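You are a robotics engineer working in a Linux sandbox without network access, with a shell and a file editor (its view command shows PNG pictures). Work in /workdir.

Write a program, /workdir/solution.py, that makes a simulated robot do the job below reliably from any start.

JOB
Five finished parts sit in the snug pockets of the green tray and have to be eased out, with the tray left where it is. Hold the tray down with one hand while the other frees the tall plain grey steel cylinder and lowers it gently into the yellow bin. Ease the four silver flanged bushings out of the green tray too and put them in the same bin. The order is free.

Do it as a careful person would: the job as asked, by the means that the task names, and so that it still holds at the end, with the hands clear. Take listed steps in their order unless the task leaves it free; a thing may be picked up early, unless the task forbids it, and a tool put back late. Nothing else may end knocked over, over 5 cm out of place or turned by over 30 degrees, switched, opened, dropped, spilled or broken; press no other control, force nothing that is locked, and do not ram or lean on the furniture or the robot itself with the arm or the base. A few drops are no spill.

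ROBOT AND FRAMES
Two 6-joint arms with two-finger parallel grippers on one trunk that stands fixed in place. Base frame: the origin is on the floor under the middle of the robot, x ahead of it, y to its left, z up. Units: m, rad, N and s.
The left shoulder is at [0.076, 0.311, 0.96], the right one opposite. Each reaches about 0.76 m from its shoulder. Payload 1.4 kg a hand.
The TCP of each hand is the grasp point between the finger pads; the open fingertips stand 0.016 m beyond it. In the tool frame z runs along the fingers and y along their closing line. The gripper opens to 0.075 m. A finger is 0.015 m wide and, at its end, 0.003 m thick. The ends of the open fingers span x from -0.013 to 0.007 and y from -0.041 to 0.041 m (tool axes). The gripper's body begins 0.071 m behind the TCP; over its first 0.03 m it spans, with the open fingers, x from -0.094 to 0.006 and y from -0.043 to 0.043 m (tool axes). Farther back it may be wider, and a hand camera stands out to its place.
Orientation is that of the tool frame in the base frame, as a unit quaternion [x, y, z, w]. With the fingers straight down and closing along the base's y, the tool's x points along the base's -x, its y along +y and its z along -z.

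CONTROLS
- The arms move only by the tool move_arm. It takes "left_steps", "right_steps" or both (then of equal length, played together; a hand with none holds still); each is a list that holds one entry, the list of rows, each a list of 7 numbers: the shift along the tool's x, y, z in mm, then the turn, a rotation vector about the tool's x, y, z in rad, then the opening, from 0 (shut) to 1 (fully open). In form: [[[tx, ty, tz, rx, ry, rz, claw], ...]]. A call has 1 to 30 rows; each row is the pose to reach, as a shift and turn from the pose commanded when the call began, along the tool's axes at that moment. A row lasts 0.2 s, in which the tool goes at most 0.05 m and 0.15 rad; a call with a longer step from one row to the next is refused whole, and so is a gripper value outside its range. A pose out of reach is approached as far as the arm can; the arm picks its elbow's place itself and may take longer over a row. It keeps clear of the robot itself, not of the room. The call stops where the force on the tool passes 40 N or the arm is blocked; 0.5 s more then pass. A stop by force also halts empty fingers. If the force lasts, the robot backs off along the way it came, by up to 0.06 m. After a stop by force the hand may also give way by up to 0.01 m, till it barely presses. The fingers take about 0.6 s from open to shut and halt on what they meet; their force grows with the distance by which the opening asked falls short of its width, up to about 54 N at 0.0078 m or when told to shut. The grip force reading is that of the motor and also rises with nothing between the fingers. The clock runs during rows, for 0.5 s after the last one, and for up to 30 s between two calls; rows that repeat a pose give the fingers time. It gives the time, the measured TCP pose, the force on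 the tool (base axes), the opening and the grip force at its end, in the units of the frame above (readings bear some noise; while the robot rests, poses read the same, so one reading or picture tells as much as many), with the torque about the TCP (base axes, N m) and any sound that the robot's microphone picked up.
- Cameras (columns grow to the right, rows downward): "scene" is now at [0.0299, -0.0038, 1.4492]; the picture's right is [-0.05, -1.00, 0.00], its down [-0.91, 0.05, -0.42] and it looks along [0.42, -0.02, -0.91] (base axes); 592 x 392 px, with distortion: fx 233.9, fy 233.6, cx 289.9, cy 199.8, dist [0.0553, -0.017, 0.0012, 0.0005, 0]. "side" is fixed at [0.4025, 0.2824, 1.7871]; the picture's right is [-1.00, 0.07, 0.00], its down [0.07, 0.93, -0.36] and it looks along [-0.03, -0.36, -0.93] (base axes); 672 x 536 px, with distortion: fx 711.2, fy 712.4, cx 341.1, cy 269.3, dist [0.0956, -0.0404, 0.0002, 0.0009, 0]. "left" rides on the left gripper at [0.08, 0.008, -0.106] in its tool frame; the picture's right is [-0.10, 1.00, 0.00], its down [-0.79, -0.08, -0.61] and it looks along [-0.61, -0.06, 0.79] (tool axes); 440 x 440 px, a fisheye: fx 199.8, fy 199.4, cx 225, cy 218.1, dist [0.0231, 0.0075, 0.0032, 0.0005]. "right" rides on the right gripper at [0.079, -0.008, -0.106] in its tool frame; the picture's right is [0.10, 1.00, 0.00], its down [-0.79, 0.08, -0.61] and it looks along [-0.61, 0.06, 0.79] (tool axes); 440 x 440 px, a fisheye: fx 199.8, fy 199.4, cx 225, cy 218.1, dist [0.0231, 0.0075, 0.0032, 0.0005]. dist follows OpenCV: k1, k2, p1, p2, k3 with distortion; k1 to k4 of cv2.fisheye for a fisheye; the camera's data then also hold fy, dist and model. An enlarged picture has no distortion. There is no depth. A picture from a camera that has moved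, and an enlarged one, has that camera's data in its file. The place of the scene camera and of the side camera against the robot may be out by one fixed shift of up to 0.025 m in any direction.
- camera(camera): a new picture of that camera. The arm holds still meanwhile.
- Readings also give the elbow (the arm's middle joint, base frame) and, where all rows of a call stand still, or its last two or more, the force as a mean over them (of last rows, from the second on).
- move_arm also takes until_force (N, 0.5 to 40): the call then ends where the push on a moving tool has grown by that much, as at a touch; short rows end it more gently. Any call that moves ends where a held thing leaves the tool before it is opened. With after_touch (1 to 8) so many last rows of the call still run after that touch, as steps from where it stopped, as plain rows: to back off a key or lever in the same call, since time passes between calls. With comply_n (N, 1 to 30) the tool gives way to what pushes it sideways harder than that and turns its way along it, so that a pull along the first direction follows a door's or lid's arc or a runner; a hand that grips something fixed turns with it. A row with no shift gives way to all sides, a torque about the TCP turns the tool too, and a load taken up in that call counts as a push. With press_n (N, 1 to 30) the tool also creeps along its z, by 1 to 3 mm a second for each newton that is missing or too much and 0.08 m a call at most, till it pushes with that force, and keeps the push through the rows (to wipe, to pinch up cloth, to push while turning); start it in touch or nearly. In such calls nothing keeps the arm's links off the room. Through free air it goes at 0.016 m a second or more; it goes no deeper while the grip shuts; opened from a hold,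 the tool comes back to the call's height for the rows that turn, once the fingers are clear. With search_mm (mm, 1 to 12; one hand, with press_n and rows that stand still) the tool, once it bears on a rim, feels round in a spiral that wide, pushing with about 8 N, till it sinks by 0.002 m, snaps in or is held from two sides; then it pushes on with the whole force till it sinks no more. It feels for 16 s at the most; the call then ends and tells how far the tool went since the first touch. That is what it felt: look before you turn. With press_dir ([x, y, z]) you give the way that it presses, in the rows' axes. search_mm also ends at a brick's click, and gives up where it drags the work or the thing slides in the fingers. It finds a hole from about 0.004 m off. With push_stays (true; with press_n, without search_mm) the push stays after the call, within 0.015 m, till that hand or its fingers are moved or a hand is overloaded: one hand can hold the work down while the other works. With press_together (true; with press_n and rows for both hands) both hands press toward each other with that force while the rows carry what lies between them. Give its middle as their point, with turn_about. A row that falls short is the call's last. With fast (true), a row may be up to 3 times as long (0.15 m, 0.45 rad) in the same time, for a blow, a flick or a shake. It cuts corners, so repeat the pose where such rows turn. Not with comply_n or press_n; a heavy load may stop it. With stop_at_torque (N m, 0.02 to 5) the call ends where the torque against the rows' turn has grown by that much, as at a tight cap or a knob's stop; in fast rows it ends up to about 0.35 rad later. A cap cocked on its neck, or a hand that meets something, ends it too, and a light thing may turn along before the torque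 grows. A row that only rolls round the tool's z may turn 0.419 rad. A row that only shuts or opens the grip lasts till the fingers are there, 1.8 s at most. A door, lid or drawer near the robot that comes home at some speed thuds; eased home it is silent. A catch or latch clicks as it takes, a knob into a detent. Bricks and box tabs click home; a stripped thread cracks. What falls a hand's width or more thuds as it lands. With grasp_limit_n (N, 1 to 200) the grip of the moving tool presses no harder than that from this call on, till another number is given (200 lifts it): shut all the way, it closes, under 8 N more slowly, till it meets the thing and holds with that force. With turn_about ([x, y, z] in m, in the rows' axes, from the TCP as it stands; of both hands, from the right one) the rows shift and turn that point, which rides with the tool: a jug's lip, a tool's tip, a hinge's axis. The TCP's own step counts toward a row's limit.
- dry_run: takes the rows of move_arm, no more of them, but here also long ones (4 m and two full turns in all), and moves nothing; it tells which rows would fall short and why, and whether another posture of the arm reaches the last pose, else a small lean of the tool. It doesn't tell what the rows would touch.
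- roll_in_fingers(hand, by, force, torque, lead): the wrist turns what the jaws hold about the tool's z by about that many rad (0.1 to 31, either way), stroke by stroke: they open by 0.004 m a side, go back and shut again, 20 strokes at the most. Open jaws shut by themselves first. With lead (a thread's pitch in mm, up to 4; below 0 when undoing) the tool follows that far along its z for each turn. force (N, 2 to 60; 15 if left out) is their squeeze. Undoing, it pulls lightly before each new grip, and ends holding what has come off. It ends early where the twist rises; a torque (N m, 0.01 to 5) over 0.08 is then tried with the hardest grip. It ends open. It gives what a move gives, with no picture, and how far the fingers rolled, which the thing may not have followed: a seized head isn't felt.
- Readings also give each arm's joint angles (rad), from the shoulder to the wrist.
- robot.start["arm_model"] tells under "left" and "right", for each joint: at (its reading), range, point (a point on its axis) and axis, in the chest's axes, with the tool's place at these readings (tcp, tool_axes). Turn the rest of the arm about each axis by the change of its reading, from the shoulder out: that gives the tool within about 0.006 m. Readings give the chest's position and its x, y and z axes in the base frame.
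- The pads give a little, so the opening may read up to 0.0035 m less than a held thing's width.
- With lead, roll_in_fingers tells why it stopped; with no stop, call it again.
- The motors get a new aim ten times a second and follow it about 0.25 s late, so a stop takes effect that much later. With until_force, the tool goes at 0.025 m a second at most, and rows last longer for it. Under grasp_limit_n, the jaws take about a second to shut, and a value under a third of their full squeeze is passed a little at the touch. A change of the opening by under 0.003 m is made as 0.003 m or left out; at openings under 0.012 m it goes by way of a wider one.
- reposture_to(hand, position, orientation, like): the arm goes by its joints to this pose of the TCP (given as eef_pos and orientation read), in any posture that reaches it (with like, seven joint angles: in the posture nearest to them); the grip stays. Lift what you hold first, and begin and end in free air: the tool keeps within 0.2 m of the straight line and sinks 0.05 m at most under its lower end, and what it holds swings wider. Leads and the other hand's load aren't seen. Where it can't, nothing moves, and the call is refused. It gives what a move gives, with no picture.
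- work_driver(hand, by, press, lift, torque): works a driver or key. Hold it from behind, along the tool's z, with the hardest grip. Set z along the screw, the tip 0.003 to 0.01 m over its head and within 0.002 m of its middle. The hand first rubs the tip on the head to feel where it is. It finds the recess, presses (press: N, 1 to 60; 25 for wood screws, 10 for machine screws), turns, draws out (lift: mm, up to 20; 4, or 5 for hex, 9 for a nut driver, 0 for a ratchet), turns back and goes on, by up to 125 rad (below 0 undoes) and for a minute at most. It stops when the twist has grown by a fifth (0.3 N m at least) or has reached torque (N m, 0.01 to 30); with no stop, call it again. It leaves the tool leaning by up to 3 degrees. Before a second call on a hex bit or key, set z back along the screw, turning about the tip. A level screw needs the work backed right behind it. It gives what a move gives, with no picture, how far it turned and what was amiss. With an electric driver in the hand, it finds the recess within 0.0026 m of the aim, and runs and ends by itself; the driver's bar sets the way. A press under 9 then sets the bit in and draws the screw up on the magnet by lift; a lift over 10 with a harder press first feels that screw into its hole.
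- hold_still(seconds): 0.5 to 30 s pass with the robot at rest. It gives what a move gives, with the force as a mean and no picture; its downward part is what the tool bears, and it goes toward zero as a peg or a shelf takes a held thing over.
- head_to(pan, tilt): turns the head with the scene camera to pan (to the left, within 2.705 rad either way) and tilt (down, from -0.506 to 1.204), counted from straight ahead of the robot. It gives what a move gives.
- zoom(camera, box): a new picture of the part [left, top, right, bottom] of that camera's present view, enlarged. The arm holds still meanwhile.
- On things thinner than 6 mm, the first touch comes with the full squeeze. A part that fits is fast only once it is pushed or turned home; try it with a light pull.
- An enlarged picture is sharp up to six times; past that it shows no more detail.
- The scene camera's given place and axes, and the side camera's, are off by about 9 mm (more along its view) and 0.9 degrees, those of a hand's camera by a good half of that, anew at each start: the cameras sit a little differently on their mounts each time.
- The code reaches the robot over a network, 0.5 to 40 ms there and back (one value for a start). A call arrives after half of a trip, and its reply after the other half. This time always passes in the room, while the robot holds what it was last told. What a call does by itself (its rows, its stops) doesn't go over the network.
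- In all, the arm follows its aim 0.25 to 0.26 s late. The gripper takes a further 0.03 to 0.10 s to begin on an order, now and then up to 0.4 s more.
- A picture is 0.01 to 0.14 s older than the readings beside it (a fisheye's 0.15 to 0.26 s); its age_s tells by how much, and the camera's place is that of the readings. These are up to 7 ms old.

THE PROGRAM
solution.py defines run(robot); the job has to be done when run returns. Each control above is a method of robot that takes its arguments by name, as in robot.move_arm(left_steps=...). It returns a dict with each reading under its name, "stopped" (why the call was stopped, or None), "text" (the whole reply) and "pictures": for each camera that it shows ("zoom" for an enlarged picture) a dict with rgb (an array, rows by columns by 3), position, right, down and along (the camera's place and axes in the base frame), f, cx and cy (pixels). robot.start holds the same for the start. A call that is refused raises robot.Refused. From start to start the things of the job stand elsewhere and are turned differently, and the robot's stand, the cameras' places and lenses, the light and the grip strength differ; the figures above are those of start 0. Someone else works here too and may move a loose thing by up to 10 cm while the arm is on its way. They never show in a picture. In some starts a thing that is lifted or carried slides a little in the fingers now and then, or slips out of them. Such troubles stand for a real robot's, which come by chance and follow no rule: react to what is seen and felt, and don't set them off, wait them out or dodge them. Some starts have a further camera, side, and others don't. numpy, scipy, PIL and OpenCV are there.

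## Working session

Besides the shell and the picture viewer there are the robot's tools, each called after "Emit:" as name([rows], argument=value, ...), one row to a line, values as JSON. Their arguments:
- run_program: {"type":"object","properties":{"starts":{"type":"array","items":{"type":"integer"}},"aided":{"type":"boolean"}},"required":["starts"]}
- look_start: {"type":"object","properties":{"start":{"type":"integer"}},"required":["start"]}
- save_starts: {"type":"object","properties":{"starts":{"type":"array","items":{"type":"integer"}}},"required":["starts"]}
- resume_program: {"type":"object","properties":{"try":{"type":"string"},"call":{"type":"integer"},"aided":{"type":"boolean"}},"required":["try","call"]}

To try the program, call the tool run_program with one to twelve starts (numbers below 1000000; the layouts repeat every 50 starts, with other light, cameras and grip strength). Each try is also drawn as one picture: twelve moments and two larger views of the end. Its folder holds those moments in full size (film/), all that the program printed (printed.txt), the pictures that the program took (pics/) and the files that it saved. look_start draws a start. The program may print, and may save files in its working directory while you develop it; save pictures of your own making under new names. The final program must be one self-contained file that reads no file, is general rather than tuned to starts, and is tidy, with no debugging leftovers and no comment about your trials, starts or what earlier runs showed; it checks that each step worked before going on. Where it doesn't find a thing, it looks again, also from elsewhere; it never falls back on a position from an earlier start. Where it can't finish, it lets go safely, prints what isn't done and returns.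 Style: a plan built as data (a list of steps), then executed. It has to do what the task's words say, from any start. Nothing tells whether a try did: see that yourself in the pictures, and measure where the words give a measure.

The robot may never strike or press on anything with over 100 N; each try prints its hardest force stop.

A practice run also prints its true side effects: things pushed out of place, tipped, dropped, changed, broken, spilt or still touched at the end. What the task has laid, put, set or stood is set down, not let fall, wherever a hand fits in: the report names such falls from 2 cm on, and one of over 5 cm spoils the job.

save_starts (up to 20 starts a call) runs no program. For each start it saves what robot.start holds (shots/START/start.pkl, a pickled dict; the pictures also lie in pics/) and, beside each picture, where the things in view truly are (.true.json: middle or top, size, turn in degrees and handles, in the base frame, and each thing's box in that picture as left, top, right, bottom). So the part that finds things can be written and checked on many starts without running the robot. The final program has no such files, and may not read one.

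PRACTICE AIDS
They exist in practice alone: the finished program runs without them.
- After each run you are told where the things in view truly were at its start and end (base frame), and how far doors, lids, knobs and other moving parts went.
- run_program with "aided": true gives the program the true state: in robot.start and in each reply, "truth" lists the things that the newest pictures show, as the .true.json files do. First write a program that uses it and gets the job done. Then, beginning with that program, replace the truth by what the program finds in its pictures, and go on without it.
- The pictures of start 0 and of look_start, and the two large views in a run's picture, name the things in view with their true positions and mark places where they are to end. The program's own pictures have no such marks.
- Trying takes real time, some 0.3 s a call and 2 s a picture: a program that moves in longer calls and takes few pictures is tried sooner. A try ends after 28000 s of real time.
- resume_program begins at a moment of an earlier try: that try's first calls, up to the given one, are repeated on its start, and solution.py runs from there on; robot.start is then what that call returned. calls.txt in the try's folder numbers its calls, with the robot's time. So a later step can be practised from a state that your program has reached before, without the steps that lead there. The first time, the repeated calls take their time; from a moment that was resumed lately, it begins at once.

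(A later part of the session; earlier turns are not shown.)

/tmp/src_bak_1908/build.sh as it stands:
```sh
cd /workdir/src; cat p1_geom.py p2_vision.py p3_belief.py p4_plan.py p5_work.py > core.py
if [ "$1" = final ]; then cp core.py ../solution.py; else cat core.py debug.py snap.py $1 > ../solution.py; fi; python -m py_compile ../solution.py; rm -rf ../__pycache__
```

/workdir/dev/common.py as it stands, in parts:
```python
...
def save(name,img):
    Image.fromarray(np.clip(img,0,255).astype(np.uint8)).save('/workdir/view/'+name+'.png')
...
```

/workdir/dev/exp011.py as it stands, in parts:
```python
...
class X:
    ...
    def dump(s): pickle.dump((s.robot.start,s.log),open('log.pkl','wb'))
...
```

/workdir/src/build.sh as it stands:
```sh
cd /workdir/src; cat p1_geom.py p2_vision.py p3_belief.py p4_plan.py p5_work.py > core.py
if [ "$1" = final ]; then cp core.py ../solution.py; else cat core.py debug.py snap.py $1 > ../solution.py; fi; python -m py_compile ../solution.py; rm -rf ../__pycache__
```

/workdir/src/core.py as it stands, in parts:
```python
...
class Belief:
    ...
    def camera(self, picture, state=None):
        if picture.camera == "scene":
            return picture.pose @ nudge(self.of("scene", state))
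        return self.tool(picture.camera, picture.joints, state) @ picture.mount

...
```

Emit:
run_program(starts=[414,375,376,377,378,379,380,381,382,383,385,386])

```text
start 414: the program ran to its end; ended at 484 s after 233 calls; force stops 0; side effects: none; picture: runs/046_start414/film.png
truly, at the start (base frame, m): pocket tray middle [0.52, 0.122, 0.723], turned -90.0 degrees; steel blank middle [0.495, 0.046, 0.749], turned -90.0 degrees; parts bin middle [0.494, -0.321, 0.777], turned 173.0 degrees; flanged bushing middle [0.495, 0.147, 0.732], turned -90.0 degrees; flanged bushing middle [0.545, 0.147, 0.732], turned -90.0 degrees; flanged bushing middle [0.545, 0.097, 0.732], turned -90.0 degrees; flanged bushing middle [0.545, 0.198, 0.732], turned -90.0 degrees
truly, at the end (base frame, m): pocket tray middle [0.518, 0.12, 0.723], turned -91.0 degrees; steel blank middle [0.485, -0.396, 0.749], turned 84.0 degrees; parts bin middle [0.497, -0.32, 0.777], turned 172.0 degrees; flanged bushing middle [0.485, -0.283, 0.732], turned -143.0 degrees; flanged bushing middle [0.495, -0.335, 0.732], turned 145.0 degrees; flanged bushing middle [0.545, -0.291, 0.732], turned 124.0 degrees; flanged bushing middle [0.532, -0.241, 0.732], turned -74.0 degrees
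truly, parts that move: bench scale tare button slides from 0 (shut) to 2 (open) mm: -0 at the start, -0 to -0 on the way, -0 at the end; gauge lifting lever turns from 0 (shut) to 60 (open) degrees: 0 at the start, 0 to 0 on the way, 0 at the end; gauge power button slides from 0 (shut) to 3 (open) mm: -0 at the start, -0 to -0 on the way, -0 at the end; gauge plunger slides from 0 (shut) to 21 (open) mm: -0 at the start, -0 to -0 on the way, -0 at the end
put part 2 of 5 into the bin: the right hand has met something on its way down
put part 2 of 5 into the bin: the bin has been moved
All five parts are in the bin.

start 375: the program ran to its end; ended at 491 s after 233 calls; force stops 0; side effects: none; picture: runs/046_start375/film.png
truly, at the start (base frame, m): pocket tray middle [0.42, 0.08, 0.723], turned -90.0 degrees; steel blank middle [0.395, 0.004, 0.749], turned -90.0 degrees; parts bin middle [0.416, -0.205, 0.777], turned 172.0 degrees; flanged bushing middle [0.395, 0.105, 0.732], turned -90.0 degrees; flanged bushing middle [0.445, 0.105, 0.732], turned -90.0 degrees; flanged bushing middle [0.445, 0.055, 0.732], turned -90.0 degrees; flanged bushing middle [0.445, 0.156, 0.732], turned -90.0 degrees; bench scale tare button middle [0.589, -0.365, 0.734], slid to -0.0 (shut 0.0, open 0.002); bench scale middle [0.675, -0.31, 0.724], turned -90.0 degrees; marker pen middle [0.7, -0.06, 0.724], turned -82.0 degrees; reject tray middle [0.557, 0.42, 0.735], turned -90.0 degrees; gauge lifting lever middle [0.835, -0.343, 0.9], turned to 0.0 degrees (shut 0.0, open 60.0); hex key middle [0.76, -0.08, 0.717], turned -102.0 degrees
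truly, at the end (base frame, m): pocket tray middle [0.42, 0.08, 0.723], turned -90.0 degrees; steel blank middle [0.379, -0.211, 0.749], turned -107.0 degrees; parts bin middle [0.416, -0.205, 0.777], turned 172.0 degrees; flanged bushing middle [0.442, -0.177, 0.732], turned -133.0 degrees; flanged bushing middle [0.408, -0.279, 0.732], turned -56.0 degrees; flanged bushing middle [0.383, -0.149, 0.732], turned -131.0 degrees; flanged bushing middle [0.43, -0.121, 0.732], turned -48.0 degrees
truly, parts that move: bench scale tare button slides from 0 (shut) to 2 (open) mm: -0 at the start, -0 to -0 on the way, -0 at the end; gauge lifting lever turns from 0 (shut) to 60 (open) degrees: 0 at the start, 0 to 0 on the way, 0 at the end; gauge power button slides from 0 (shut) to 3 (open) mm: -0 at the start, -0 to -0 on the way, -0 at the end; gauge plunger slides from 0 (shut) to 21 (open) mm: -0 at the start, -0 to -0 on the way, -0 at the end
All five parts are in the bin.

start 376: the program ran to its end; ended at 667 s after 315 calls; force stops 0; side effects: none; picture: runs/046_start376/film.png
truly, at the start (base frame, m): pocket tray middle [0.52, 0.117, 0.723], turned -90.0 degrees; steel blank middle [0.495, 0.041, 0.749], turned -90.0 degrees; parts bin middle [0.446, -0.15, 0.777], turned 21.0 degrees; flanged bushing middle [0.495, 0.142, 0.732], turned -90.0 degrees; flanged bushing middle [0.545, 0.142, 0.732], turned -90.0 degrees; flanged bushing middle [0.545, 0.092, 0.732], turned -90.0 degrees; flanged bushing middle [0.545, 0.193, 0.732], turned -90.0 degrees; bench scale tare button middle [0.639, -0.365, 0.734], slid to -0.0 (shut 0.0, open 0.002); bench scale middle [0.725, -0.31, 0.724], turned -90.0 degrees
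truly, at the end (base frame, m): pocket tray middle [0.518, 0.117, 0.723], turned -91.0 degrees; steel blank middle [0.447, -0.07, 0.749], turned 12.0 degrees; parts bin middle [0.446, -0.15, 0.777], turned 21.0 degrees; flanged bushing middle [0.503, -0.182, 0.732], turned -91.0 degrees; flanged bushing middle [0.475, -0.227, 0.732], turned 157.0 degrees; flanged bushing middle [0.417, -0.132, 0.732], turned -96.0 degrees; flanged bushing middle [0.456, -0.164, 0.732], turned -31.0 degrees
truly, parts that move: bench scale tare button slides from 0 (shut) to 2 (open) mm: -0 at the start, -0 to -0 on the way, -0 at the end; gauge lifting lever turns from 0 (shut) to 60 (open) degrees: 0 at the start, 0 to 0 on the way, 0 at the end; gauge power button slides from 0 (shut) to 3 (open) mm: -0 at the start, -0 to -0 on the way, -0 at the end; gauge plunger slides from 0 (shut) to 21 (open) mm: -0 at the start, -0 to -0 on the way, -0 at the end
put part 2 of 5 into the bin: the flanged bushing slipped out of the right hand
All five parts are in the bin.

start 377: the program ran to its end; ended at 910 s after 450 calls; force stops 0; side effects: none; picture: runs/046_start377/film.png
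truly, at the start (base frame, m): pocket tray middle [0.57, 0.184, 0.723], turned -90.0 degrees; steel blank middle [0.545, 0.108, 0.749], turned -90.0 degrees; parts bin middle [0.488, -0.208, 0.777], turned 13.0 degrees; flanged bushing middle [0.545, 0.209, 0.732], turned -90.0 degrees; flanged bushing middle [0.595, 0.209, 0.732], turned -90.0 degrees; flanged bushing middle [0.595, 0.159, 0.732], turned -90.0 degrees; flanged bushing middle [0.595, 0.26, 0.732], turned -90.0 degrees; bench scale tare button middle [0.689, -0.315, 0.734], slid to -0.0 (shut 0.0, open 0.002); bench scale middle [0.775, -0.26, 0.724], turned -90.0 degrees
truly, at the end (base frame, m): pocket tray middle [0.567, 0.183, 0.723], turned -90.0 degrees; steel blank middle [0.576, -0.309, 0.749], turned 154.0 degrees; parts bin middle [0.555, -0.224, 0.777], turned 14.0 degrees; flanged bushing middle [0.507, -0.193, 0.732], turned 155.0 degrees; flanged bushing middle [0.574, -0.22, 0.732], turned -86.0 degrees; flanged bushing middle [0.525, -0.253, 0.732], turned -128.0 degrees; flanged bushing middle [0.558, -0.151, 0.732], turned 144.0 degrees
truly, parts that move: bench scale tare button slides from 0 (shut) to 2 (open) mm: -0 at the start, -0 to -0 on the way, -0 at the end; gauge lifting lever turns from 0 (shut) to 60 (open) degrees: 0 at the start, 0 to 0 on the way, 0 at the end; gauge power button slides from 0 (shut) to 3 (open) mm: -0 at the start, -0 to -0 on the way, -0 at the end; gauge plunger slides from 0 (shut) to 21 (open) mm: -0 at the start, -0 to -0 on the way, -0 at the end
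put part 4 of 5 into the bin: the flanged bushing slipped out of the left hand
All five parts are in the bin.

start 378: the program ran to its end; ended at 644 s after 303 calls; force stops 0; side effects: none; picture: runs/046_start378/film.png
truly, at the start (base frame, m): pocket tray middle [0.436, 0.08, 0.723], turned -90.0 degrees; steel blank middle [0.411, 0.004, 0.749], turned -90.0 degrees; parts bin middle [0.403, -0.246, 0.777], turned -41.0 degrees; flanged bushing middle [0.411, 0.105, 0.732], turned -90.0 degrees; flanged bushing middle [0.461, 0.105, 0.732], turned -90.0 degrees; flanged bushing middle [0.461, 0.055, 0.732], turned -90.0 degrees; flanged bushing middle [0.461, 0.156, 0.732], turned -90.0 degrees; reject tray middle [0.573, 0.42, 0.735], turned -90.0 degrees
truly, at the end (base frame, m): pocket tray middle [0.435, 0.08, 0.723], turned -90.0 degrees; steel blank middle [0.336, -0.299, 0.749], turned -20.0 degrees; parts bin middle [0.403, -0.246, 0.777], turned -41.0 degrees; flanged bushing middle [0.382, -0.246, 0.732], turned -137.0 degrees; flanged bushing middle [0.389, -0.326, 0.732], turned -118.0 degrees; flanged bushing middle [0.394, -0.195, 0.732], turned -171.0 degrees; flanged bushing middle [0.439, -0.235, 0.732], turned -93.0 degrees
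truly, parts that move: bench scale tare button slides from 0 (shut) to 2 (open) mm: -0 at the start, -0 to -0 on the way, -0 at the end; gauge lifting lever turns from 0 (shut) to 60 (open) degrees: 0 at the start, 0 to 0 on the way, 0 at the end; gauge power button slides from 0 (shut) to 3 (open) mm: -0 at the start, -0 to -0 on the way, -0 at the end; gauge plunger slides from 0 (shut) to 21 (open) mm: -0 at the start, -0 to -0 on the way, -0 at the end
put part 1 of 5 into the bin: the right hand does not see the bin
put part 3 of 5 into the bin: the right hand does not see the bin
put part 3 of 5 into the bin: the right hand does not see the bin
put part 3 of 5 into the bin: the right hand does not see the bin
put part 4 of 5 into the bin: the right hand has met something on its way down
put part 4 of 5 into the bin: the right hand has met something on its way down
All five parts are in the bin.

start 379: the program ran to its end; ended at 596 s after 269 calls; force stops 0; side effects: none; picture: runs/046_start379/film.png
truly, at the start (base frame, m): pocket tray middle [0.411, 0.13, 0.723], turned -90.0 degrees; steel blank middle [0.386, 0.054, 0.749], turned -90.0 degrees; parts bin middle [0.406, -0.124, 0.777], turned 99.0 degrees; flanged bushing middle [0.386, 0.155, 0.732], turned -90.0 degrees; flanged bushing middle [0.436, 0.155, 0.732], turned -90.0 degrees; flanged bushing middle [0.436, 0.105, 0.732], turned -90.0 degrees; flanged bushing middle [0.436, 0.206, 0.732], turned -90.0 degrees; bench scale tare button middle [0.589, -0.315, 0.734], slid to -0.0 (shut 0.0, open 0.002); bench scale middle [0.675, -0.26, 0.724], turned -90.0 degrees; gauge lifting lever middle [0.835, -0.293, 0.9], turned to 0.0 degrees (shut 0.0, open 60.0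); marker pen middle [0.691, -0.01, 0.724], turned -82.0 degrees
truly, at the end (base frame, m): pocket tray middle [0.409, 0.128, 0.723], turned -90.0 degrees; steel blank middle [0.388, -0.168, 0.749], turned 22.0 degrees; parts bin middle [0.406, -0.124, 0.777], turned 99.0 degrees; flanged bushing middle [0.377, -0.114, 0.732], turned -111.0 degrees; flanged bushing middle [0.446, -0.14, 0.732], turned -26.0 degrees; flanged bushing middle [0.501, -0.149, 0.732], turned -168.0 degrees; flanged bushing middle [0.334, -0.154, 0.732], turned -97.0 degrees
truly, parts that move: bench scale tare button slides from 0 (shut) to 2 (open) mm: -0 at the start, -0 to -0 on the way, -0 at the end; gauge lifting lever turns from 0 (shut) to 60 (open) degrees: 0 at the start, 0 to 0 on the way, 0 at the end; gauge power button slides from 0 (shut) to 3 (open) mm: -0 at the start, -0 to -0 on the way, -0 at the end; gauge plunger slides from 0 (shut) to 21 (open) mm: -0 at the start, -0 to -0 on the way, -0 at the end
All five parts are in the bin.

start 380: the program ran to its end; ended at 546 s after 259 calls; force stops 0; side effects: none; picture: runs/046_start380/film.png
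truly, at the start (base frame, m): pocket tray middle [0.52, 0.181, 0.723], turned -90.0 degrees; steel blank middle [0.495, 0.105, 0.749], turned -90.0 degrees; parts bin middle [0.46, -0.164, 0.777], turned -101.0 degrees; flanged bushing middle [0.495, 0.206, 0.732], turned -90.0 degrees; flanged bushing middle [0.545, 0.206, 0.732], turned -90.0 degrees; flanged bushing middle [0.545, 0.156, 0.732], turned -90.0 degrees; flanged bushing middle [0.545, 0.257, 0.732], turned -90.0 degrees; bench scale tare button middle [0.639, -0.365, 0.734], slid to -0.0 (shut 0.0, open 0.002); bench scale middle [0.725, -0.31, 0.724], turned -90.0 degrees
truly, at the end (base frame, m): pocket tray middle [0.52, 0.182, 0.723], turned -90.0 degrees; steel blank middle [0.519, -0.175, 0.749], turned 180.0 degrees; parts bin middle [0.46, -0.164, 0.777], turned -101.0 degrees; flanged bushing middle [0.393, -0.17, 0.732], turned -116.0 degrees; flanged bushing middle [0.437, -0.2, 0.732], turned -59.0 degrees; flanged bushing middle [0.425, -0.114, 0.732], turned -157.0 degrees; flanged bushing middle [0.462, -0.147, 0.732], turned -66.0 degrees
truly, parts that move: bench scale tare button slides from 0 (shut) to 2 (open) mm: -0 at the start, -0 to -0 on the way, -0 at the end; gauge lifting lever turns from 0 (shut) to 60 (open) degrees: 0 at the start, 0 to 0 on the way, 0 at the end; gauge power button slides from 0 (shut) to 3 (open) mm: -0 at the start, -0 to -0 on the way, -0 at the end; gauge plunger slides from 0 (shut) to 21 (open) mm: -0 at the start, -0 to -0 on the way, -0 at the end
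All five parts are in the bin.

start 381: the program ran to its end; ended at 510 s after 234 calls; force stops 0; side effects: none; picture: runs/046_start381/film.png
truly, at the start (base frame, m): pocket tray middle [0.443, 0.08, 0.723], turned -90.0 degrees; steel blank middle [0.418, 0.004, 0.749], turned -90.0 degrees; parts bin middle [0.471, -0.274, 0.777], turned -31.0 degrees; flanged bushing middle [0.418, 0.105, 0.732], turned -90.0 degrees; flanged bushing middle [0.468, 0.105, 0.732], turned -90.0 degrees; flanged bushing middle [0.468, 0.055, 0.732], turned -90.0 degrees; flanged bushing middle [0.468, 0.156, 0.732], turned -90.0 degrees; reject tray middle [0.58, 0.42, 0.735], turned -90.0 degrees
truly, at the end (base frame, m): pocket tray middle [0.444, 0.079, 0.723], turned -90.0 degrees; steel blank middle [0.419, -0.283, 0.749], turned -89.0 degrees; parts bin middle [0.471, -0.274, 0.777], turned -31.0 degrees; flanged bushing middle [0.507, -0.257, 0.732], turned -132.0 degrees; flanged bushing middle [0.514, -0.21, 0.732], turned -135.0 degrees; flanged bushing middle [0.45, -0.231, 0.732], turned -162.0 degrees; flanged bushing middle [0.432, -0.341, 0.732], turned -82.0 degrees
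truly, parts that move: bench scale tare button slides from 0 (shut) to 2 (open) mm: -0 at the start, -0 to -0 on the way, -0 at the end; gauge lifting lever turns from 0 (shut) to 60 (open) degrees: 0 at the start, 0 to 0 on the way, 0 at the end; gauge power button slides from 0 (shut) to 3 (open) mm: -0 at the start, -0 to -0 on the way, -0 at the end; gauge plunger slides from 0 (shut) to 21 (open) mm: -0 at the start, -0 to -0 on the way, -0 at the end
All five parts are in the bin.

start 382: the program ran to its end; ended at 711 s after 316 calls; force stops 0; side effects: none; picture: runs/046_start382/film.png
truly, at the start (base frame, m): pocket tray middle [0.476, 0.03, 0.723], turned -90.0 degrees; steel blank middle [0.451, -0.046, 0.749], turned -90.0 degrees; parts bin middle [0.457, -0.364, 0.777], turned 15.0 degrees; flanged bushing middle [0.451, 0.055, 0.732], turned -90.0 degrees; flanged bushing middle [0.501, 0.055, 0.732], turned -90.0 degrees; flanged bushing middle [0.501, 0.005, 0.732], turned -90.0 degrees; flanged bushing middle [0.501, 0.106, 0.732], turned -90.0 degrees; reject tray middle [0.613, 0.37, 0.735], turned -90.0 degrees
truly, at the end (base frame, m): pocket tray middle [0.476, 0.03, 0.723], turned -90.0 degrees; steel blank middle [0.437, -0.292, 0.749], turned -113.0 degrees; parts bin middle [0.457, -0.364, 0.777], turned 15.0 degrees; flanged bushing middle [0.494, -0.414, 0.732], turned 135.0 degrees; flanged bushing middle [0.473, -0.347, 0.732], turned -64.0 degrees; flanged bushing middle [0.417, -0.379, 0.732], turned -119.0 degrees; flanged bushing middle [0.461, -0.453, 0.732], turned 152.0 degrees
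truly, parts that move: bench scale tare button slides from 0 (shut) to 2 (open) mm: -0 at the start, -0 to -0 on the way, -0 at the end; gauge lifting lever turns from 0 (shut) to 60 (open) degrees: 0 at the start, 0 to 0 on the way, 0 at the end; gauge power button slides from 0 (shut) to 3 (open) mm: -0 at the start, -0 to -0 on the way, -0 at the end; gauge plunger slides from 0 (shut) to 21 (open) mm: -0 at the start, -0 to -0 on the way, -0 at the end
put part 3 of 5 into the bin: the flanged bushing slipped out of the right hand
put part 4 of 5 into the bin: the flanged bushing slipped out of the right hand
All five parts are in the bin.

start 383: the program ran to its end; ended at 556 s after 236 calls; force stops 0; side effects: none; picture: runs/046_start383/film.png
truly, at the start (base frame, m): pocket tray middle [0.52, 0.079, 0.723], turned -90.0 degrees; steel blank middle [0.495, 0.003, 0.749], turned -90.0 degrees; parts bin middle [0.438, -0.132, 0.777], turned -97.0 degrees; flanged bushing middle [0.495, 0.104, 0.732], turned -90.0 degrees; flanged bushing middle [0.545, 0.104, 0.732], turned -90.0 degrees; flanged bushing middle [0.545, 0.054, 0.732], turned -90.0 degrees; flanged bushing middle [0.545, 0.155, 0.732], turned -90.0 degrees; bench scale tare button middle [0.639, -0.315, 0.734], slid to -0.0 (shut 0.0, open 0.002); bench scale middle [0.725, -0.26, 0.724], turned -90.0 degrees
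truly, at the end (base frame, m): pocket tray middle [0.52, 0.078, 0.723], turned -90.0 degrees; steel blank middle [0.516, -0.143, 0.749], turned -82.0 degrees; parts bin middle [0.438, -0.133, 0.777], turned -97.0 degrees; flanged bushing middle [0.41, -0.107, 0.732], turned -174.0 degrees; flanged bushing middle [0.419, -0.168, 0.732], turned 159.0 degrees; flanged bushing middle [0.472, -0.117, 0.732], turned -122.0 degrees; flanged bushing middle [0.368, -0.143, 0.732], turned -80.0 degrees
truly, parts that move: bench scale tare button slides from 0 (shut) to 2 (open) mm: -0 at the start, -0 to -0 on the way, -0 at the end; gauge lifting lever turns from 0 (shut) to 60 (open) degrees: 0 at the start, 0 to 0 on the way, 0 at the end; gauge power button slides from 0 (shut) to 3 (open) mm: -0 at the start, -0 to -0 on the way, -0 at the end; gauge plunger slides from 0 (shut) to 21 (open) mm: -0 at the start, -0 to -0 on the way, -0 at the end
All five parts are in the bin.

start 385: the program ran to its end; ended at 482 s after 228 calls; force stops 0; side effects: none; picture: runs/046_start385/film.png
truly, at the start (base frame, m): pocket tray middle [0.52, 0.023, 0.723], turned -90.0 degrees; steel blank middle [0.495, -0.053, 0.749], turned -90.0 degrees; parts bin middle [0.446, -0.366, 0.777], turned -103.0 degrees; flanged bushing middle [0.495, 0.048, 0.732], turned -90.0 degrees; flanged bushing middle [0.545, 0.048, 0.732], turned -90.0 degrees; flanged bushing middle [0.545, -0.002, 0.732], turned -90.0 degrees; flanged bushing middle [0.545, 0.099, 0.732], turned -90.0 degrees
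truly, at the end (base frame, m): pocket tray middle [0.519, 0.023, 0.723], turned -90.0 degrees; steel blank middle [0.422, -0.319, 0.749], turned -143.0 degrees; parts bin middle [0.446, -0.366, 0.777], turned -103.0 degrees; flanged bushing middle [0.5, -0.42, 0.732], turned 144.0 degrees; flanged bushing middle [0.517, -0.364, 0.732], turned 172.0 degrees; flanged bushing middle [0.439, -0.383, 0.732], turned -56.0 degrees; flanged bushing middle [0.38, -0.369, 0.732], turned -154.0 degrees
truly, parts that move: bench scale tare button slides from 0 (shut) to 2 (open) mm: -0 at the start, -0 to -0 on the way, -0 at the end; gauge lifting lever turns from 0 (shut) to 60 (open) degrees: 0 at the start, 0 to 0 on the way, 0 at the end; gauge power button slides from 0 (shut) to 3 (open) mm: -0 at the start, -0 to -0 on the way, -0 at the end; gauge plunger slides from 0 (shut) to 21 (open) mm: -0 at the start, -0 to -0 on the way, -0 at the end
All five parts are in the bin.

start 386: the program ran to its end; ended at 471 s after 218 calls; force stops 0; side effects: none; picture: runs/046_start386/film.png
truly, at the start (base frame, m): pocket tray middle [0.46, 0.03, 0.723], turned -90.0 degrees; steel blank middle [0.435, -0.046, 0.749], turned -90.0 degrees; parts bin middle [0.454, -0.307, 0.777], turned 171.0 degrees; flanged bushing middle [0.435, 0.055, 0.732], turned -90.0 degrees; flanged bushing middle [0.485, 0.055, 0.732], turned -90.0 degrees; flanged bushing middle [0.485, 0.005, 0.732], turned -90.0 degrees; flanged bushing middle [0.485, 0.106, 0.732], turned -90.0 degrees; reject tray middle [0.597, 0.37, 0.735], turned -90.0 degrees
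truly, at the end (base frame, m): pocket tray middle [0.461, 0.03, 0.723], turned -90.0 degrees; steel blank middle [0.412, -0.312, 0.749], turned -84.0 degrees; parts bin middle [0.454, -0.307, 0.777], turned 171.0 degrees; flanged bushing middle [0.442, -0.379, 0.732], turned -53.0 degrees; flanged bushing middle [0.447, -0.237, 0.732], turned -74.0 degrees; flanged bushing middle [0.511, -0.231, 0.732], turned -129.0 degrees; flanged bushing middle [0.481, -0.273, 0.732], turned 143.0 degrees
truly, parts that move: bench scale tare button slides from 0 (shut) to 2 (open) mm: -0 at the start, -0 to -0 on the way, -0 at the end; gauge lifting lever turns from 0 (shut) to 60 (open) degrees: 0 at the start, 0 to 0 on the way, 0 at the end; gauge power button slides from 0 (shut) to 3 (open) mm: -0 at the start, -0 to -0 on the way, -0 at the end; gauge plunger slides from 0 (shut) to 21 (open) mm: -0 at the start, -0 to -0 on the way, -0 at the end
All five parts are in the bin.
```

```bash
cd /workdir/runs; for r in 046_start414 046_start378; do echo $r; ls $r/pics/*.png | xargs -n1 basename | sed 's/.png//' | tr '\n' ' '; echo; awk '{printf "%s:%s ", $1, substr($4,1,1)}' $r/calls.txt | sed 's/[0-9]*:m /./g'; echo; done
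```

```text
046_start414
000_left 000_right 000_scene 000_side 002_zoom 004_zoom 007_zoom 009_zoom 011_scene 012_zoom 013_zoom 017_zoom 018_left 021_left 028_zoom 029_right 031_right 034_zoom 035_zoom 039_zoom 040_left 044_left 053_zoom 056_zoom 057_right 060_right 067_zoom 073_zoom 074_right 077_right 081_right 094_zoom 100_zoom 101_right 104_right 110_zoom 115_zoom 116_right 120_right 125_zoom 128_zoom 130_zoom 131_right 135_right 138_right 148_zoom 155_zoom 156_left 159_left 166_zoom 167_right 171_right 176_zoom 180_zoom 181_right 184_right 187_right 198_zoom 201_zoom 202_right 205_right 210_zoom 214_zoom 215_right 218_right 221_right 232_zoom 236_zoom 237_right 240_right 245_zoom 249_zoom 250_right 253_right 256_right 
.2:z 3:r 4:z .6:z 7:r 8:z 9:h 10:c 11:z 12:z ..15:z 16:c .18:c ....23:z 24:c .26:c .28:z 29:z ..32:z 33:c ..36:c ......43:z .45:z 46:c ..49:c ....54:z ...58:z 59:c ..62:c ..65:c ..........76:z ...80:z 81:c ..84:c ....89:z ...93:z 94:c ..97:c ....102:z .104:z .106:z 107:c ..110:c ..113:c ........122:z .....128:z 129:c ..132:c .....138:z 139:c ..142:c ....147:z ..150:z 151:c ..154:c ..157:c .........167:z .169:z 170:c ..173:c ....178:z ..181:z 182:c ..185:c ..188:c .........198:z ..201:z 202:c ..205:c ....210:z ..213:z 214:c ..217:c ..220:c .............
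046_start378
000_left 000_right 000_scene 000_side 002_zoom 004_zoom 007_zoom 009_zoom 011_scene 012_zoom 013_zoom 016_zoom 017_left 019_left 026_zoom 027_right 030_right 032_zoom 033_zoom 037_zoom 038_left 042_left 051_zoom 054_zoom 055_right 058_right 065_zoom 069_zoom 070_right 073_zoom 077_zoom 078_right 082_right 085_right 099_zoom 107_zoom 108_left 111_left 119_zoom 120_right 123_right 129_zoom 133_zoom 134_right 137_right 139_right 151_zoom 155_zoom 157_zoom 158_right 161_right 167_zoom 171_zoom 172_right 174_zoom 176_zoom 177_right 179_zoom 182_zoom 183_right 193_scene 194_zoom 195_zoom 197_left 199_left 205_right 207_right 209_zoom 210_zoom 214_zoom 215_right 218_right 221_right 233_zoom 237_zoom 238_left 241_left 247_zoom 248_right 249_left 250_right 254_right 259_zoom 260_right 261_left 264_zoom 265_right 269_right 274_zoom 276_zoom 277_right 280_right 286_zoom 288_zoom 289_right 292_right 295_right 304_zoom 306_zoom 307_right 308_left 309_right 313_right 318_zoom 319_right 320_left 323_zoom 324_right 327_right 329_right 
.2:z 3:r 4:z .6:z 7:r 8:z 9:h 10:c 11:z 12:z .14:z 15:c .17:c ....22:z 23:c .25:c .27:z 28:z ..31:z 32:c ..35:c ......42:z .44:z 45:c ..48:c ....53:z ..56:z 57:c .59:z ..62:z 63:c ..66:c ..69:c ..........80:z .....86:z 87:c ..90:c ......97:z 98:c ..101:c ....106:z ..109:z 110:c ..113:c .115:c .........125:z ..128:z .130:z 131:c ..134:c ....139:z ..142:z 143:c .145:z .147:z 148:c .150:z .152:z 153:c .......161:h 162:c 163:z 164:z .166:c .168:c ....173:c .175:c .177:z 178:z ..181:z 182:c ..185:c ..188:c ..........199:z ..202:z 203:c ..206:c .....212:z 213:c 214:c 215:c ..218:c ....223:z 224:c 225:c ..228:z 229:c ..232:c ....237:z .239:z 240:c ..243:c ....248:z .250:z 251:c ..254:c ..257:c .......265:z .267:z 268:c 269:c 270:c ..273:c ....278:z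 279:c 280:c ..283:z 284:c ..287:c .289:c ..............
```

```bash
cd /workdir/dev; cat > pics.py <<'E'
import sys
from PIL import Image, ImageDraw
names=sys.argv[1:]; S=440
W=Image.new('RGB',(4*S,S*((len(names)+3)//4)))
for i,n in enumerate(names):
    r,p=n.split(':'); im=Image.open(f'/workdir/runs/{r[:3]}_start{r[4:]}/pics/{p}.png').convert('RGB'); s=S/max(im.size); im=im.resize((int(im.width*s),int(im.height*s)))
    ImageDraw.Draw(im).text((4,4),n,fill=(255,0,255))
    W.paste(im,(i%4*S,i//4*S))
W.save('/workdir/view/a.png')
E
python pics.py 046_414:{115_zoom,116_right,120_right,125_zoom} 046_414:{128_zoom,130_zoom,131_right,135_right} 046_378:{264_zoom,265_right,269_right,274_zoom} 046_378:{276_zoom,277_right,280_right,286_zoom}
```

```text
(no output)
```

View /workdir/view/a.png

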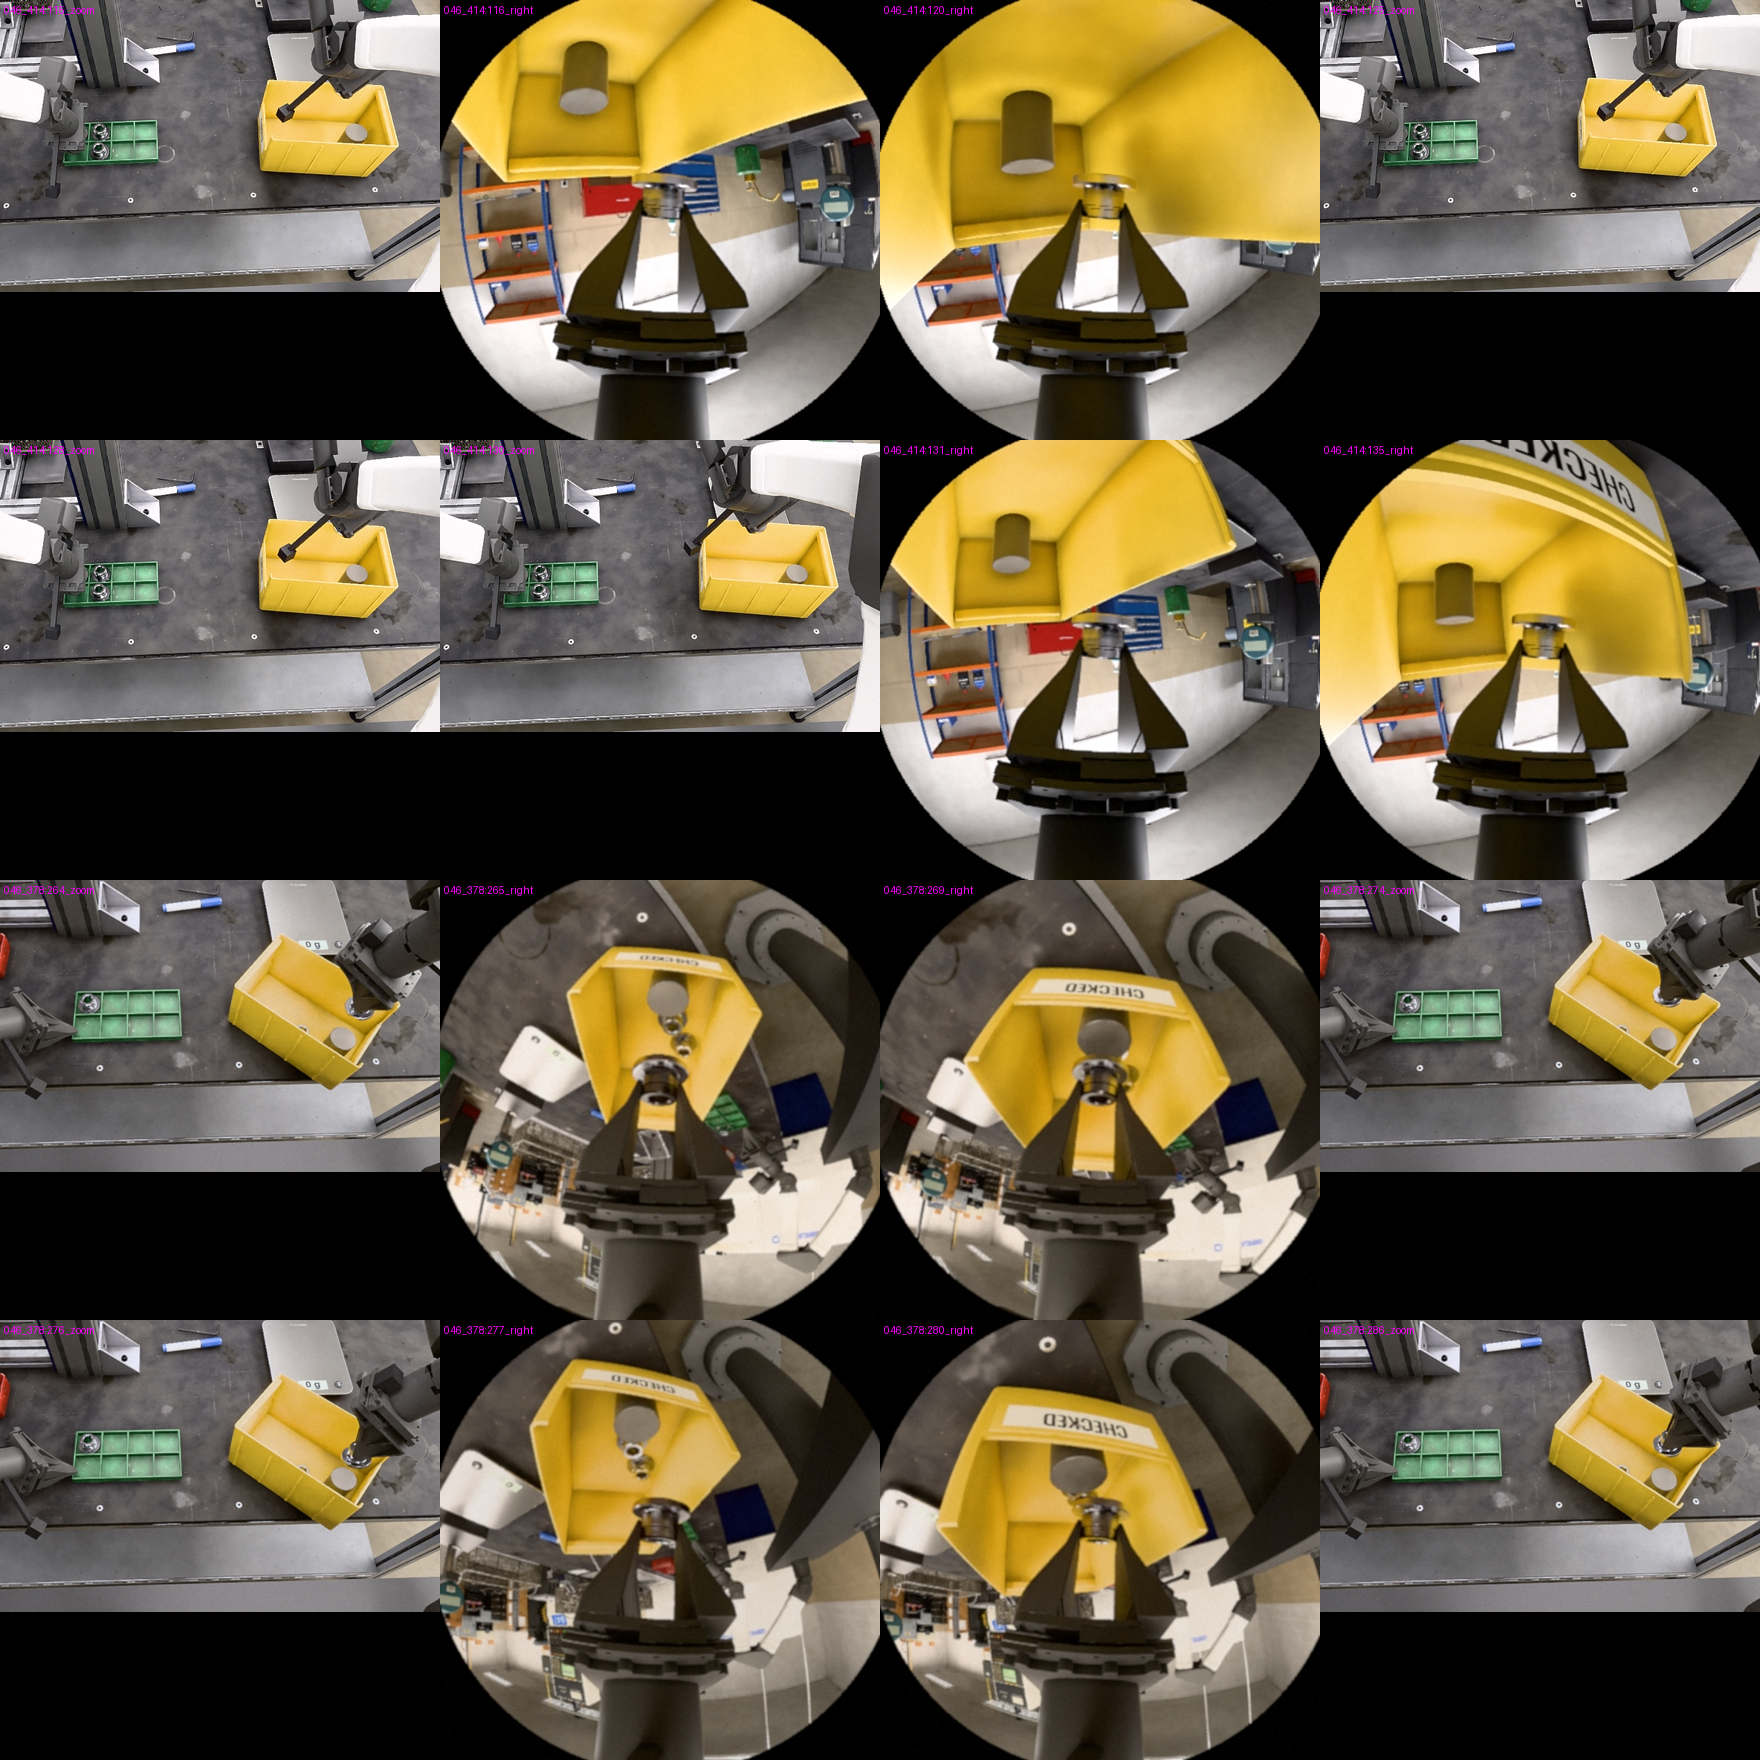

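```bash
cd /workdir; cp solution.py dev/final_046.py; sed -n 93,102p runs/046_start414/calls.txt; sed -n '228,248p' runs/046_start378/calls.txt
cat > /workdir/solution.py <<'E'
import numpy as np, pickle
def run(robot):
    r = robot.camera(camera="scene")
    print(r["right_contact_force"], r["right_moment"], r["right_eef_pos"], r["right_orientation"])
    for t in r["truth"]:
        if t["name"] in ("parts bin",) or t["name"] == "flanged bushing" and t["centre"][2] > .735: print(t)
    c = np.array([t for t in r["truth"] if t["name"] == "parts bin"][0]["centre"]) + [0, 0, .05]
    for cam in ("scene", "side"):
        d = robot.camera(camera=cam)["pictures"][cam]
        x = np.array([d["right"], d["down"], d["along"]]) @ (c - d["position"])
        u = x[:2] / x[2] * d["f"] + [d["cx"], d["cy"]]; h = .17 / x[2] * d["f"]
        robot.zoom(camera=cam, box=np.r_[u - h, u + h].clip(0).astype(int).tolist())
    pickle.dump(robot.camera(camera="right"), open("r.pkl", "wb"))
E
```

```text
93 196.2 s zoom
94 196.6 s camera
95 197.8 s move_arm
96 200.5 s move_arm
97 200.5 s camera
98 201.7 s move_arm
99 204.0 s move_arm
100 205.1 s move_arm
101 210.3 s move_arm
102 210.3 s zoom
228 493.9 s zoom
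229 494.6 s camera
230 495.9 s move_arm
231 498.6 s move_arm
232 498.6 s camera
233 499.8 s move_arm
234 502.1 s move_arm
235 503.2 s move_arm
236 508.4 s move_arm
237 508.4 s zoom
238 516.2 s move_arm
239 516.2 s zoom
240 516.5 s camera
241 517.8 s move_arm
242 520.5 s move_arm
243 520.5 s camera
244 521.7 s move_arm
245 524.0 s move_arm
246 525.1 s move_arm
247 530.2 s move_arm
248 530.2 s zoom
```

Emit:
resume_program(try="046_start414", call=99, aided=true)

```text
start 414: the program crashed; ended at 204 s after 1 calls; force stops 0; side effects: pack tray is still touched; sample is still touched; good bin is still touched; picture: runs/047_start414/film.png
truly, at the start (base frame, m): pocket tray middle [0.52, 0.122, 0.723], turned -90.0 degrees; steel blank middle [0.495, 0.046, 0.749], turned -90.0 degrees; parts bin middle [0.494, -0.321, 0.777], turned 173.0 degrees; flanged bushing middle [0.495, 0.147, 0.732], turned -90.0 degrees; flanged bushing middle [0.545, 0.147, 0.732], turned -90.0 degrees; flanged bushing middle [0.545, 0.097, 0.732], turned -90.0 degrees; flanged bushing middle [0.545, 0.198, 0.732], turned -90.0 degrees
truly, at the end (base frame, m): pocket tray middle [0.52, 0.122, 0.723], turned -90.0 degrees; steel blank middle [0.485, -0.396, 0.749], turned 84.0 degrees; parts bin middle [0.497, -0.32, 0.777], turned 172.0 degrees; flanged bushing middle [0.495, 0.147, 0.732], turned -90.0 degrees; flanged bushing middle [0.546, 0.147, 0.732], turned -90.0 degrees; flanged bushing middle [0.538, -0.35, 0.778], turned 126.0 degrees; flanged bushing middle [0.546, 0.197, 0.732], turned -90.0 degrees; bench scale tare button middle [0.639, -0.415, 0.734], slid to -0.0 (shut 0.0, open 0.002); bench scale middle [0.725, -0.36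, 0.724], turned -90.0 degrees; reject tray middle [0.657, 0.462, 0.735], turned -90.0 degrees; gauge lifting lever middle [0.885, -0.393, 0.9], turned to 0.0 degrees (shut 0.0, open 60.0); marker pen middle [0.8, -0.018, 0.724], turned -82.0 degrees; gauge power button middle [0.912, -0.35, 0.881], slid to -0.0 (shut 0.0, open 0.003); gauge plunger middle [0.93, -0.35, 0.792], slid to -0.0 (shut 0.0, open 0.021); hex key middle [0.86, -0.038, 0.717], turned -102.0 degrees
truly, parts that move: bench scale tare button slides from 0 (shut) to 2 (open) mm: -0 at the start, -0 to -0 on the way, -0 at the end; gauge lifting lever turns from 0 (shut) to 60 (open) degrees: 0 at the start, 0 to 0 on the way, 0 at the end; gauge power button slides from 0 (shut) to 3 (open) mm: -0 at the start, -0 to -0 on the way, -0 at the end; gauge plunger slides from 0 (shut) to 21 (open) mm: -0 at the start, -0 to -0 on the way, -0 at the end
Traceback (most recent call last):
  File "solution.py", line 4, in run
    print(r["right_contact_force"], r["right_moment"], r["right_eef_pos"], r["right_orientation"])
          ~^^^^^^^^^^^^^^^^^^^^^^^
KeyError: 'right_contact_force'
```

Emit:
resume_program(try="046_start378", call=234, aided=true)

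```text
start 378: the program crashed; ended at 502 s after 1 calls; force stops 0; side effects: pack tray is still touched; sample is still touched; picture: runs/048_start378/film.png
truly, at the start (base frame, m): pocket tray middle [0.436, 0.08, 0.723], turned -90.0 degrees; steel blank middle [0.411, 0.004, 0.749], turned -90.0 degrees; parts bin middle [0.403, -0.246, 0.777], turned -41.0 degrees; flanged bushing middle [0.411, 0.105, 0.732], turned -90.0 degrees; flanged bushing middle [0.461, 0.105, 0.732], turned -90.0 degrees; flanged bushing middle [0.461, 0.055, 0.732], turned -90.0 degrees; flanged bushing middle [0.461, 0.156, 0.732], turned -90.0 degrees; reject tray middle [0.573, 0.42, 0.735], turned -90.0 degrees
truly, at the end (base frame, m): pocket tray middle [0.435, 0.08, 0.723], turned -90.0 degrees; steel blank middle [0.355, -0.296, 0.753], turned -9.0 degrees; parts bin middle [0.403, -0.246, 0.777], turned -41.0 degrees; flanged bushing middle [0.382, -0.246, 0.732], turned -137.0 degrees; flanged bushing middle [0.386, -0.279, 0.789], turned -96.0 degrees; flanged bushing middle [0.394, -0.195, 0.732], turned -171.0 degrees; flanged bushing middle [0.46, 0.156, 0.732], turned -90.0 degrees; bench scale tare button middle [0.589, -0.365, 0.734], slid to -0.0 (shut 0.0, open 0.002); reject tray middle [0.573, 0.42, 0.735], turned -90.0 degrees; bench scale middle [0.675, -0.31, 0.724], turned -90.0 degrees; marker pen middle [0.716, -0.06, 0.724], turned -82.0 degrees; hex key middle [0.776, -0.08, 0.717], turned -102.0 degrees
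truly, parts that move: bench scale tare button slides from 0 (shut) to 2 (open) mm: -0 at the start, -0 to -0 on the way, -0 at the end; gauge lifting lever turns from 0 (shut) to 60 (open) degrees: 0 at the start, 0 to 0 on the way, 0 at the end; gauge plunger slides from 0 (shut) to 21 (open) mm: -0 at the start, -0 to -0 on the way, -0 at the end
Traceback (most recent call last):
  File "solution.py", line 4, in run
    print(r["right_contact_force"], r["right_moment"], r["right_eef_pos"], r["right_orientation"])
          ~^^^^^^^^^^^^^^^^^^^^^^^
KeyError: 'right_contact_force'
```

```bash
cd /workdir; sed -i 's/    print(r\["right_contact_force"\].*/    s = robot.start; print(s["right_contact_force"], s["right_moment"], s["right_eef_pos"], s["right_orientation"])/' solution.py; cp solution.py dev/probe.py
```

```text
(no output)
```

Emit:
resume_program(try="046_start414", call=99, aided=true)

```text
start 414: the program ran to its end; ended at 204 s after 6 calls; force stops 0; side effects: pack tray is still touched; sample is still touched; good bin is still touched; picture: runs/049_start414/film.png
truly, at the start (base frame, m): pocket tray middle [0.52, 0.122, 0.723], turned -90.0 degrees; steel blank middle [0.495, 0.046, 0.749], turned -90.0 degrees; parts bin middle [0.494, -0.321, 0.777], turned 173.0 degrees; flanged bushing middle [0.495, 0.147, 0.732], turned -90.0 degrees; flanged bushing middle [0.545, 0.147, 0.732], turned -90.0 degrees; flanged bushing middle [0.545, 0.097, 0.732], turned -90.0 degrees; flanged bushing middle [0.545, 0.198, 0.732], turned -90.0 degrees
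truly, at the end (base frame, m): pocket tray middle [0.52, 0.122, 0.723], turned -90.0 degrees; steel blank middle [0.485, -0.396, 0.749], turned 84.0 degrees; parts bin middle [0.497, -0.32, 0.777], turned 172.0 degrees; flanged bushing middle [0.495, 0.147, 0.732], turned -90.0 degrees; flanged bushing middle [0.546, 0.147, 0.732], turned -90.0 degrees; flanged bushing middle [0.538, -0.35, 0.778], turned 126.0 degrees; flanged bushing middle [0.546, 0.197, 0.732], turned -90.0 degrees; bench scale tare button middle [0.639, -0.415, 0.734], slid to -0.0 (shut 0.0, open 0.002); bench scale middle [0.725, -0.36, 0.724], turned -90.0 degrees; reject tray middle [0.657, 0.462, 0.735], turned -90.0 degrees; gauge lifting lever middle [0.885, -0.393, 0.9], turned to 0.0 degrees (shut 0.0, open 60.0); marker pen middle [0.8, -0.018, 0.724], turned -82.0 degrees; gauge power button middle [0.912, -0.35, 0.881], slid to -0.0 (shut 0.0, open 0.003); gauge plunger middle [0.93, -0.35, 0.792], slid to -0.0 (shut 0.0, open 0.021); hex key middle [0.86, -0.038, 0.717], turned -102.0 degrees
truly, parts that move: bench scale tare button slides from 0 (shut) to 2 (open) mm: -0 at the start, -0 to -0 on the way, -0 at the end; gauge lifting lever turns from 0 (shut) to 60 (open) degrees: 0 at the start, 0 to 0 on the way, 0 at the end; gauge power button slides from 0 (shut) to 3 (open) mm: -0 at the start, -0 to -0 on the way, -0 at the end; gauge plunger slides from 0 (shut) to 21 (open) mm: -0 at the start, -0 to -0 on the way, -0 at the end
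[-7.2, -1.8, 8.8] [1.21, 0.5, 0.36] [0.5357, -0.3481, 0.7867] [0.52, 0.725, -0.174, 0.417]
{'name': 'parts bin', 'centre': [0.497, -0.32, 0.777], 'size': [0.15, 0.235, 0.125], 'yaw': 172.0, 'tilt': 0, 'foot_top_z': [0.715, 0.84], 'handles': [[0.513, -0.207, 0.78]]}
{'name': 'flanged bushing', 'centre': [0.538, -0.35, 0.778], 'size': [0.044, 0.044, 0.026], 'yaw': 126.0, 'tilt': 12, 'foot_top_z': [0.76, 0.796]}
```

```bash
cd /workdir/src; bash build.sh; ls /workdir/runs/049*/pics
```

```text
125_scene.json
125_scene.png
126_scene.json
126_scene.png
127_zoom.json
127_zoom.png
128_side.json
128_side.png
129_zoom.json
129_zoom.png
130_right.json
130_right.png
```

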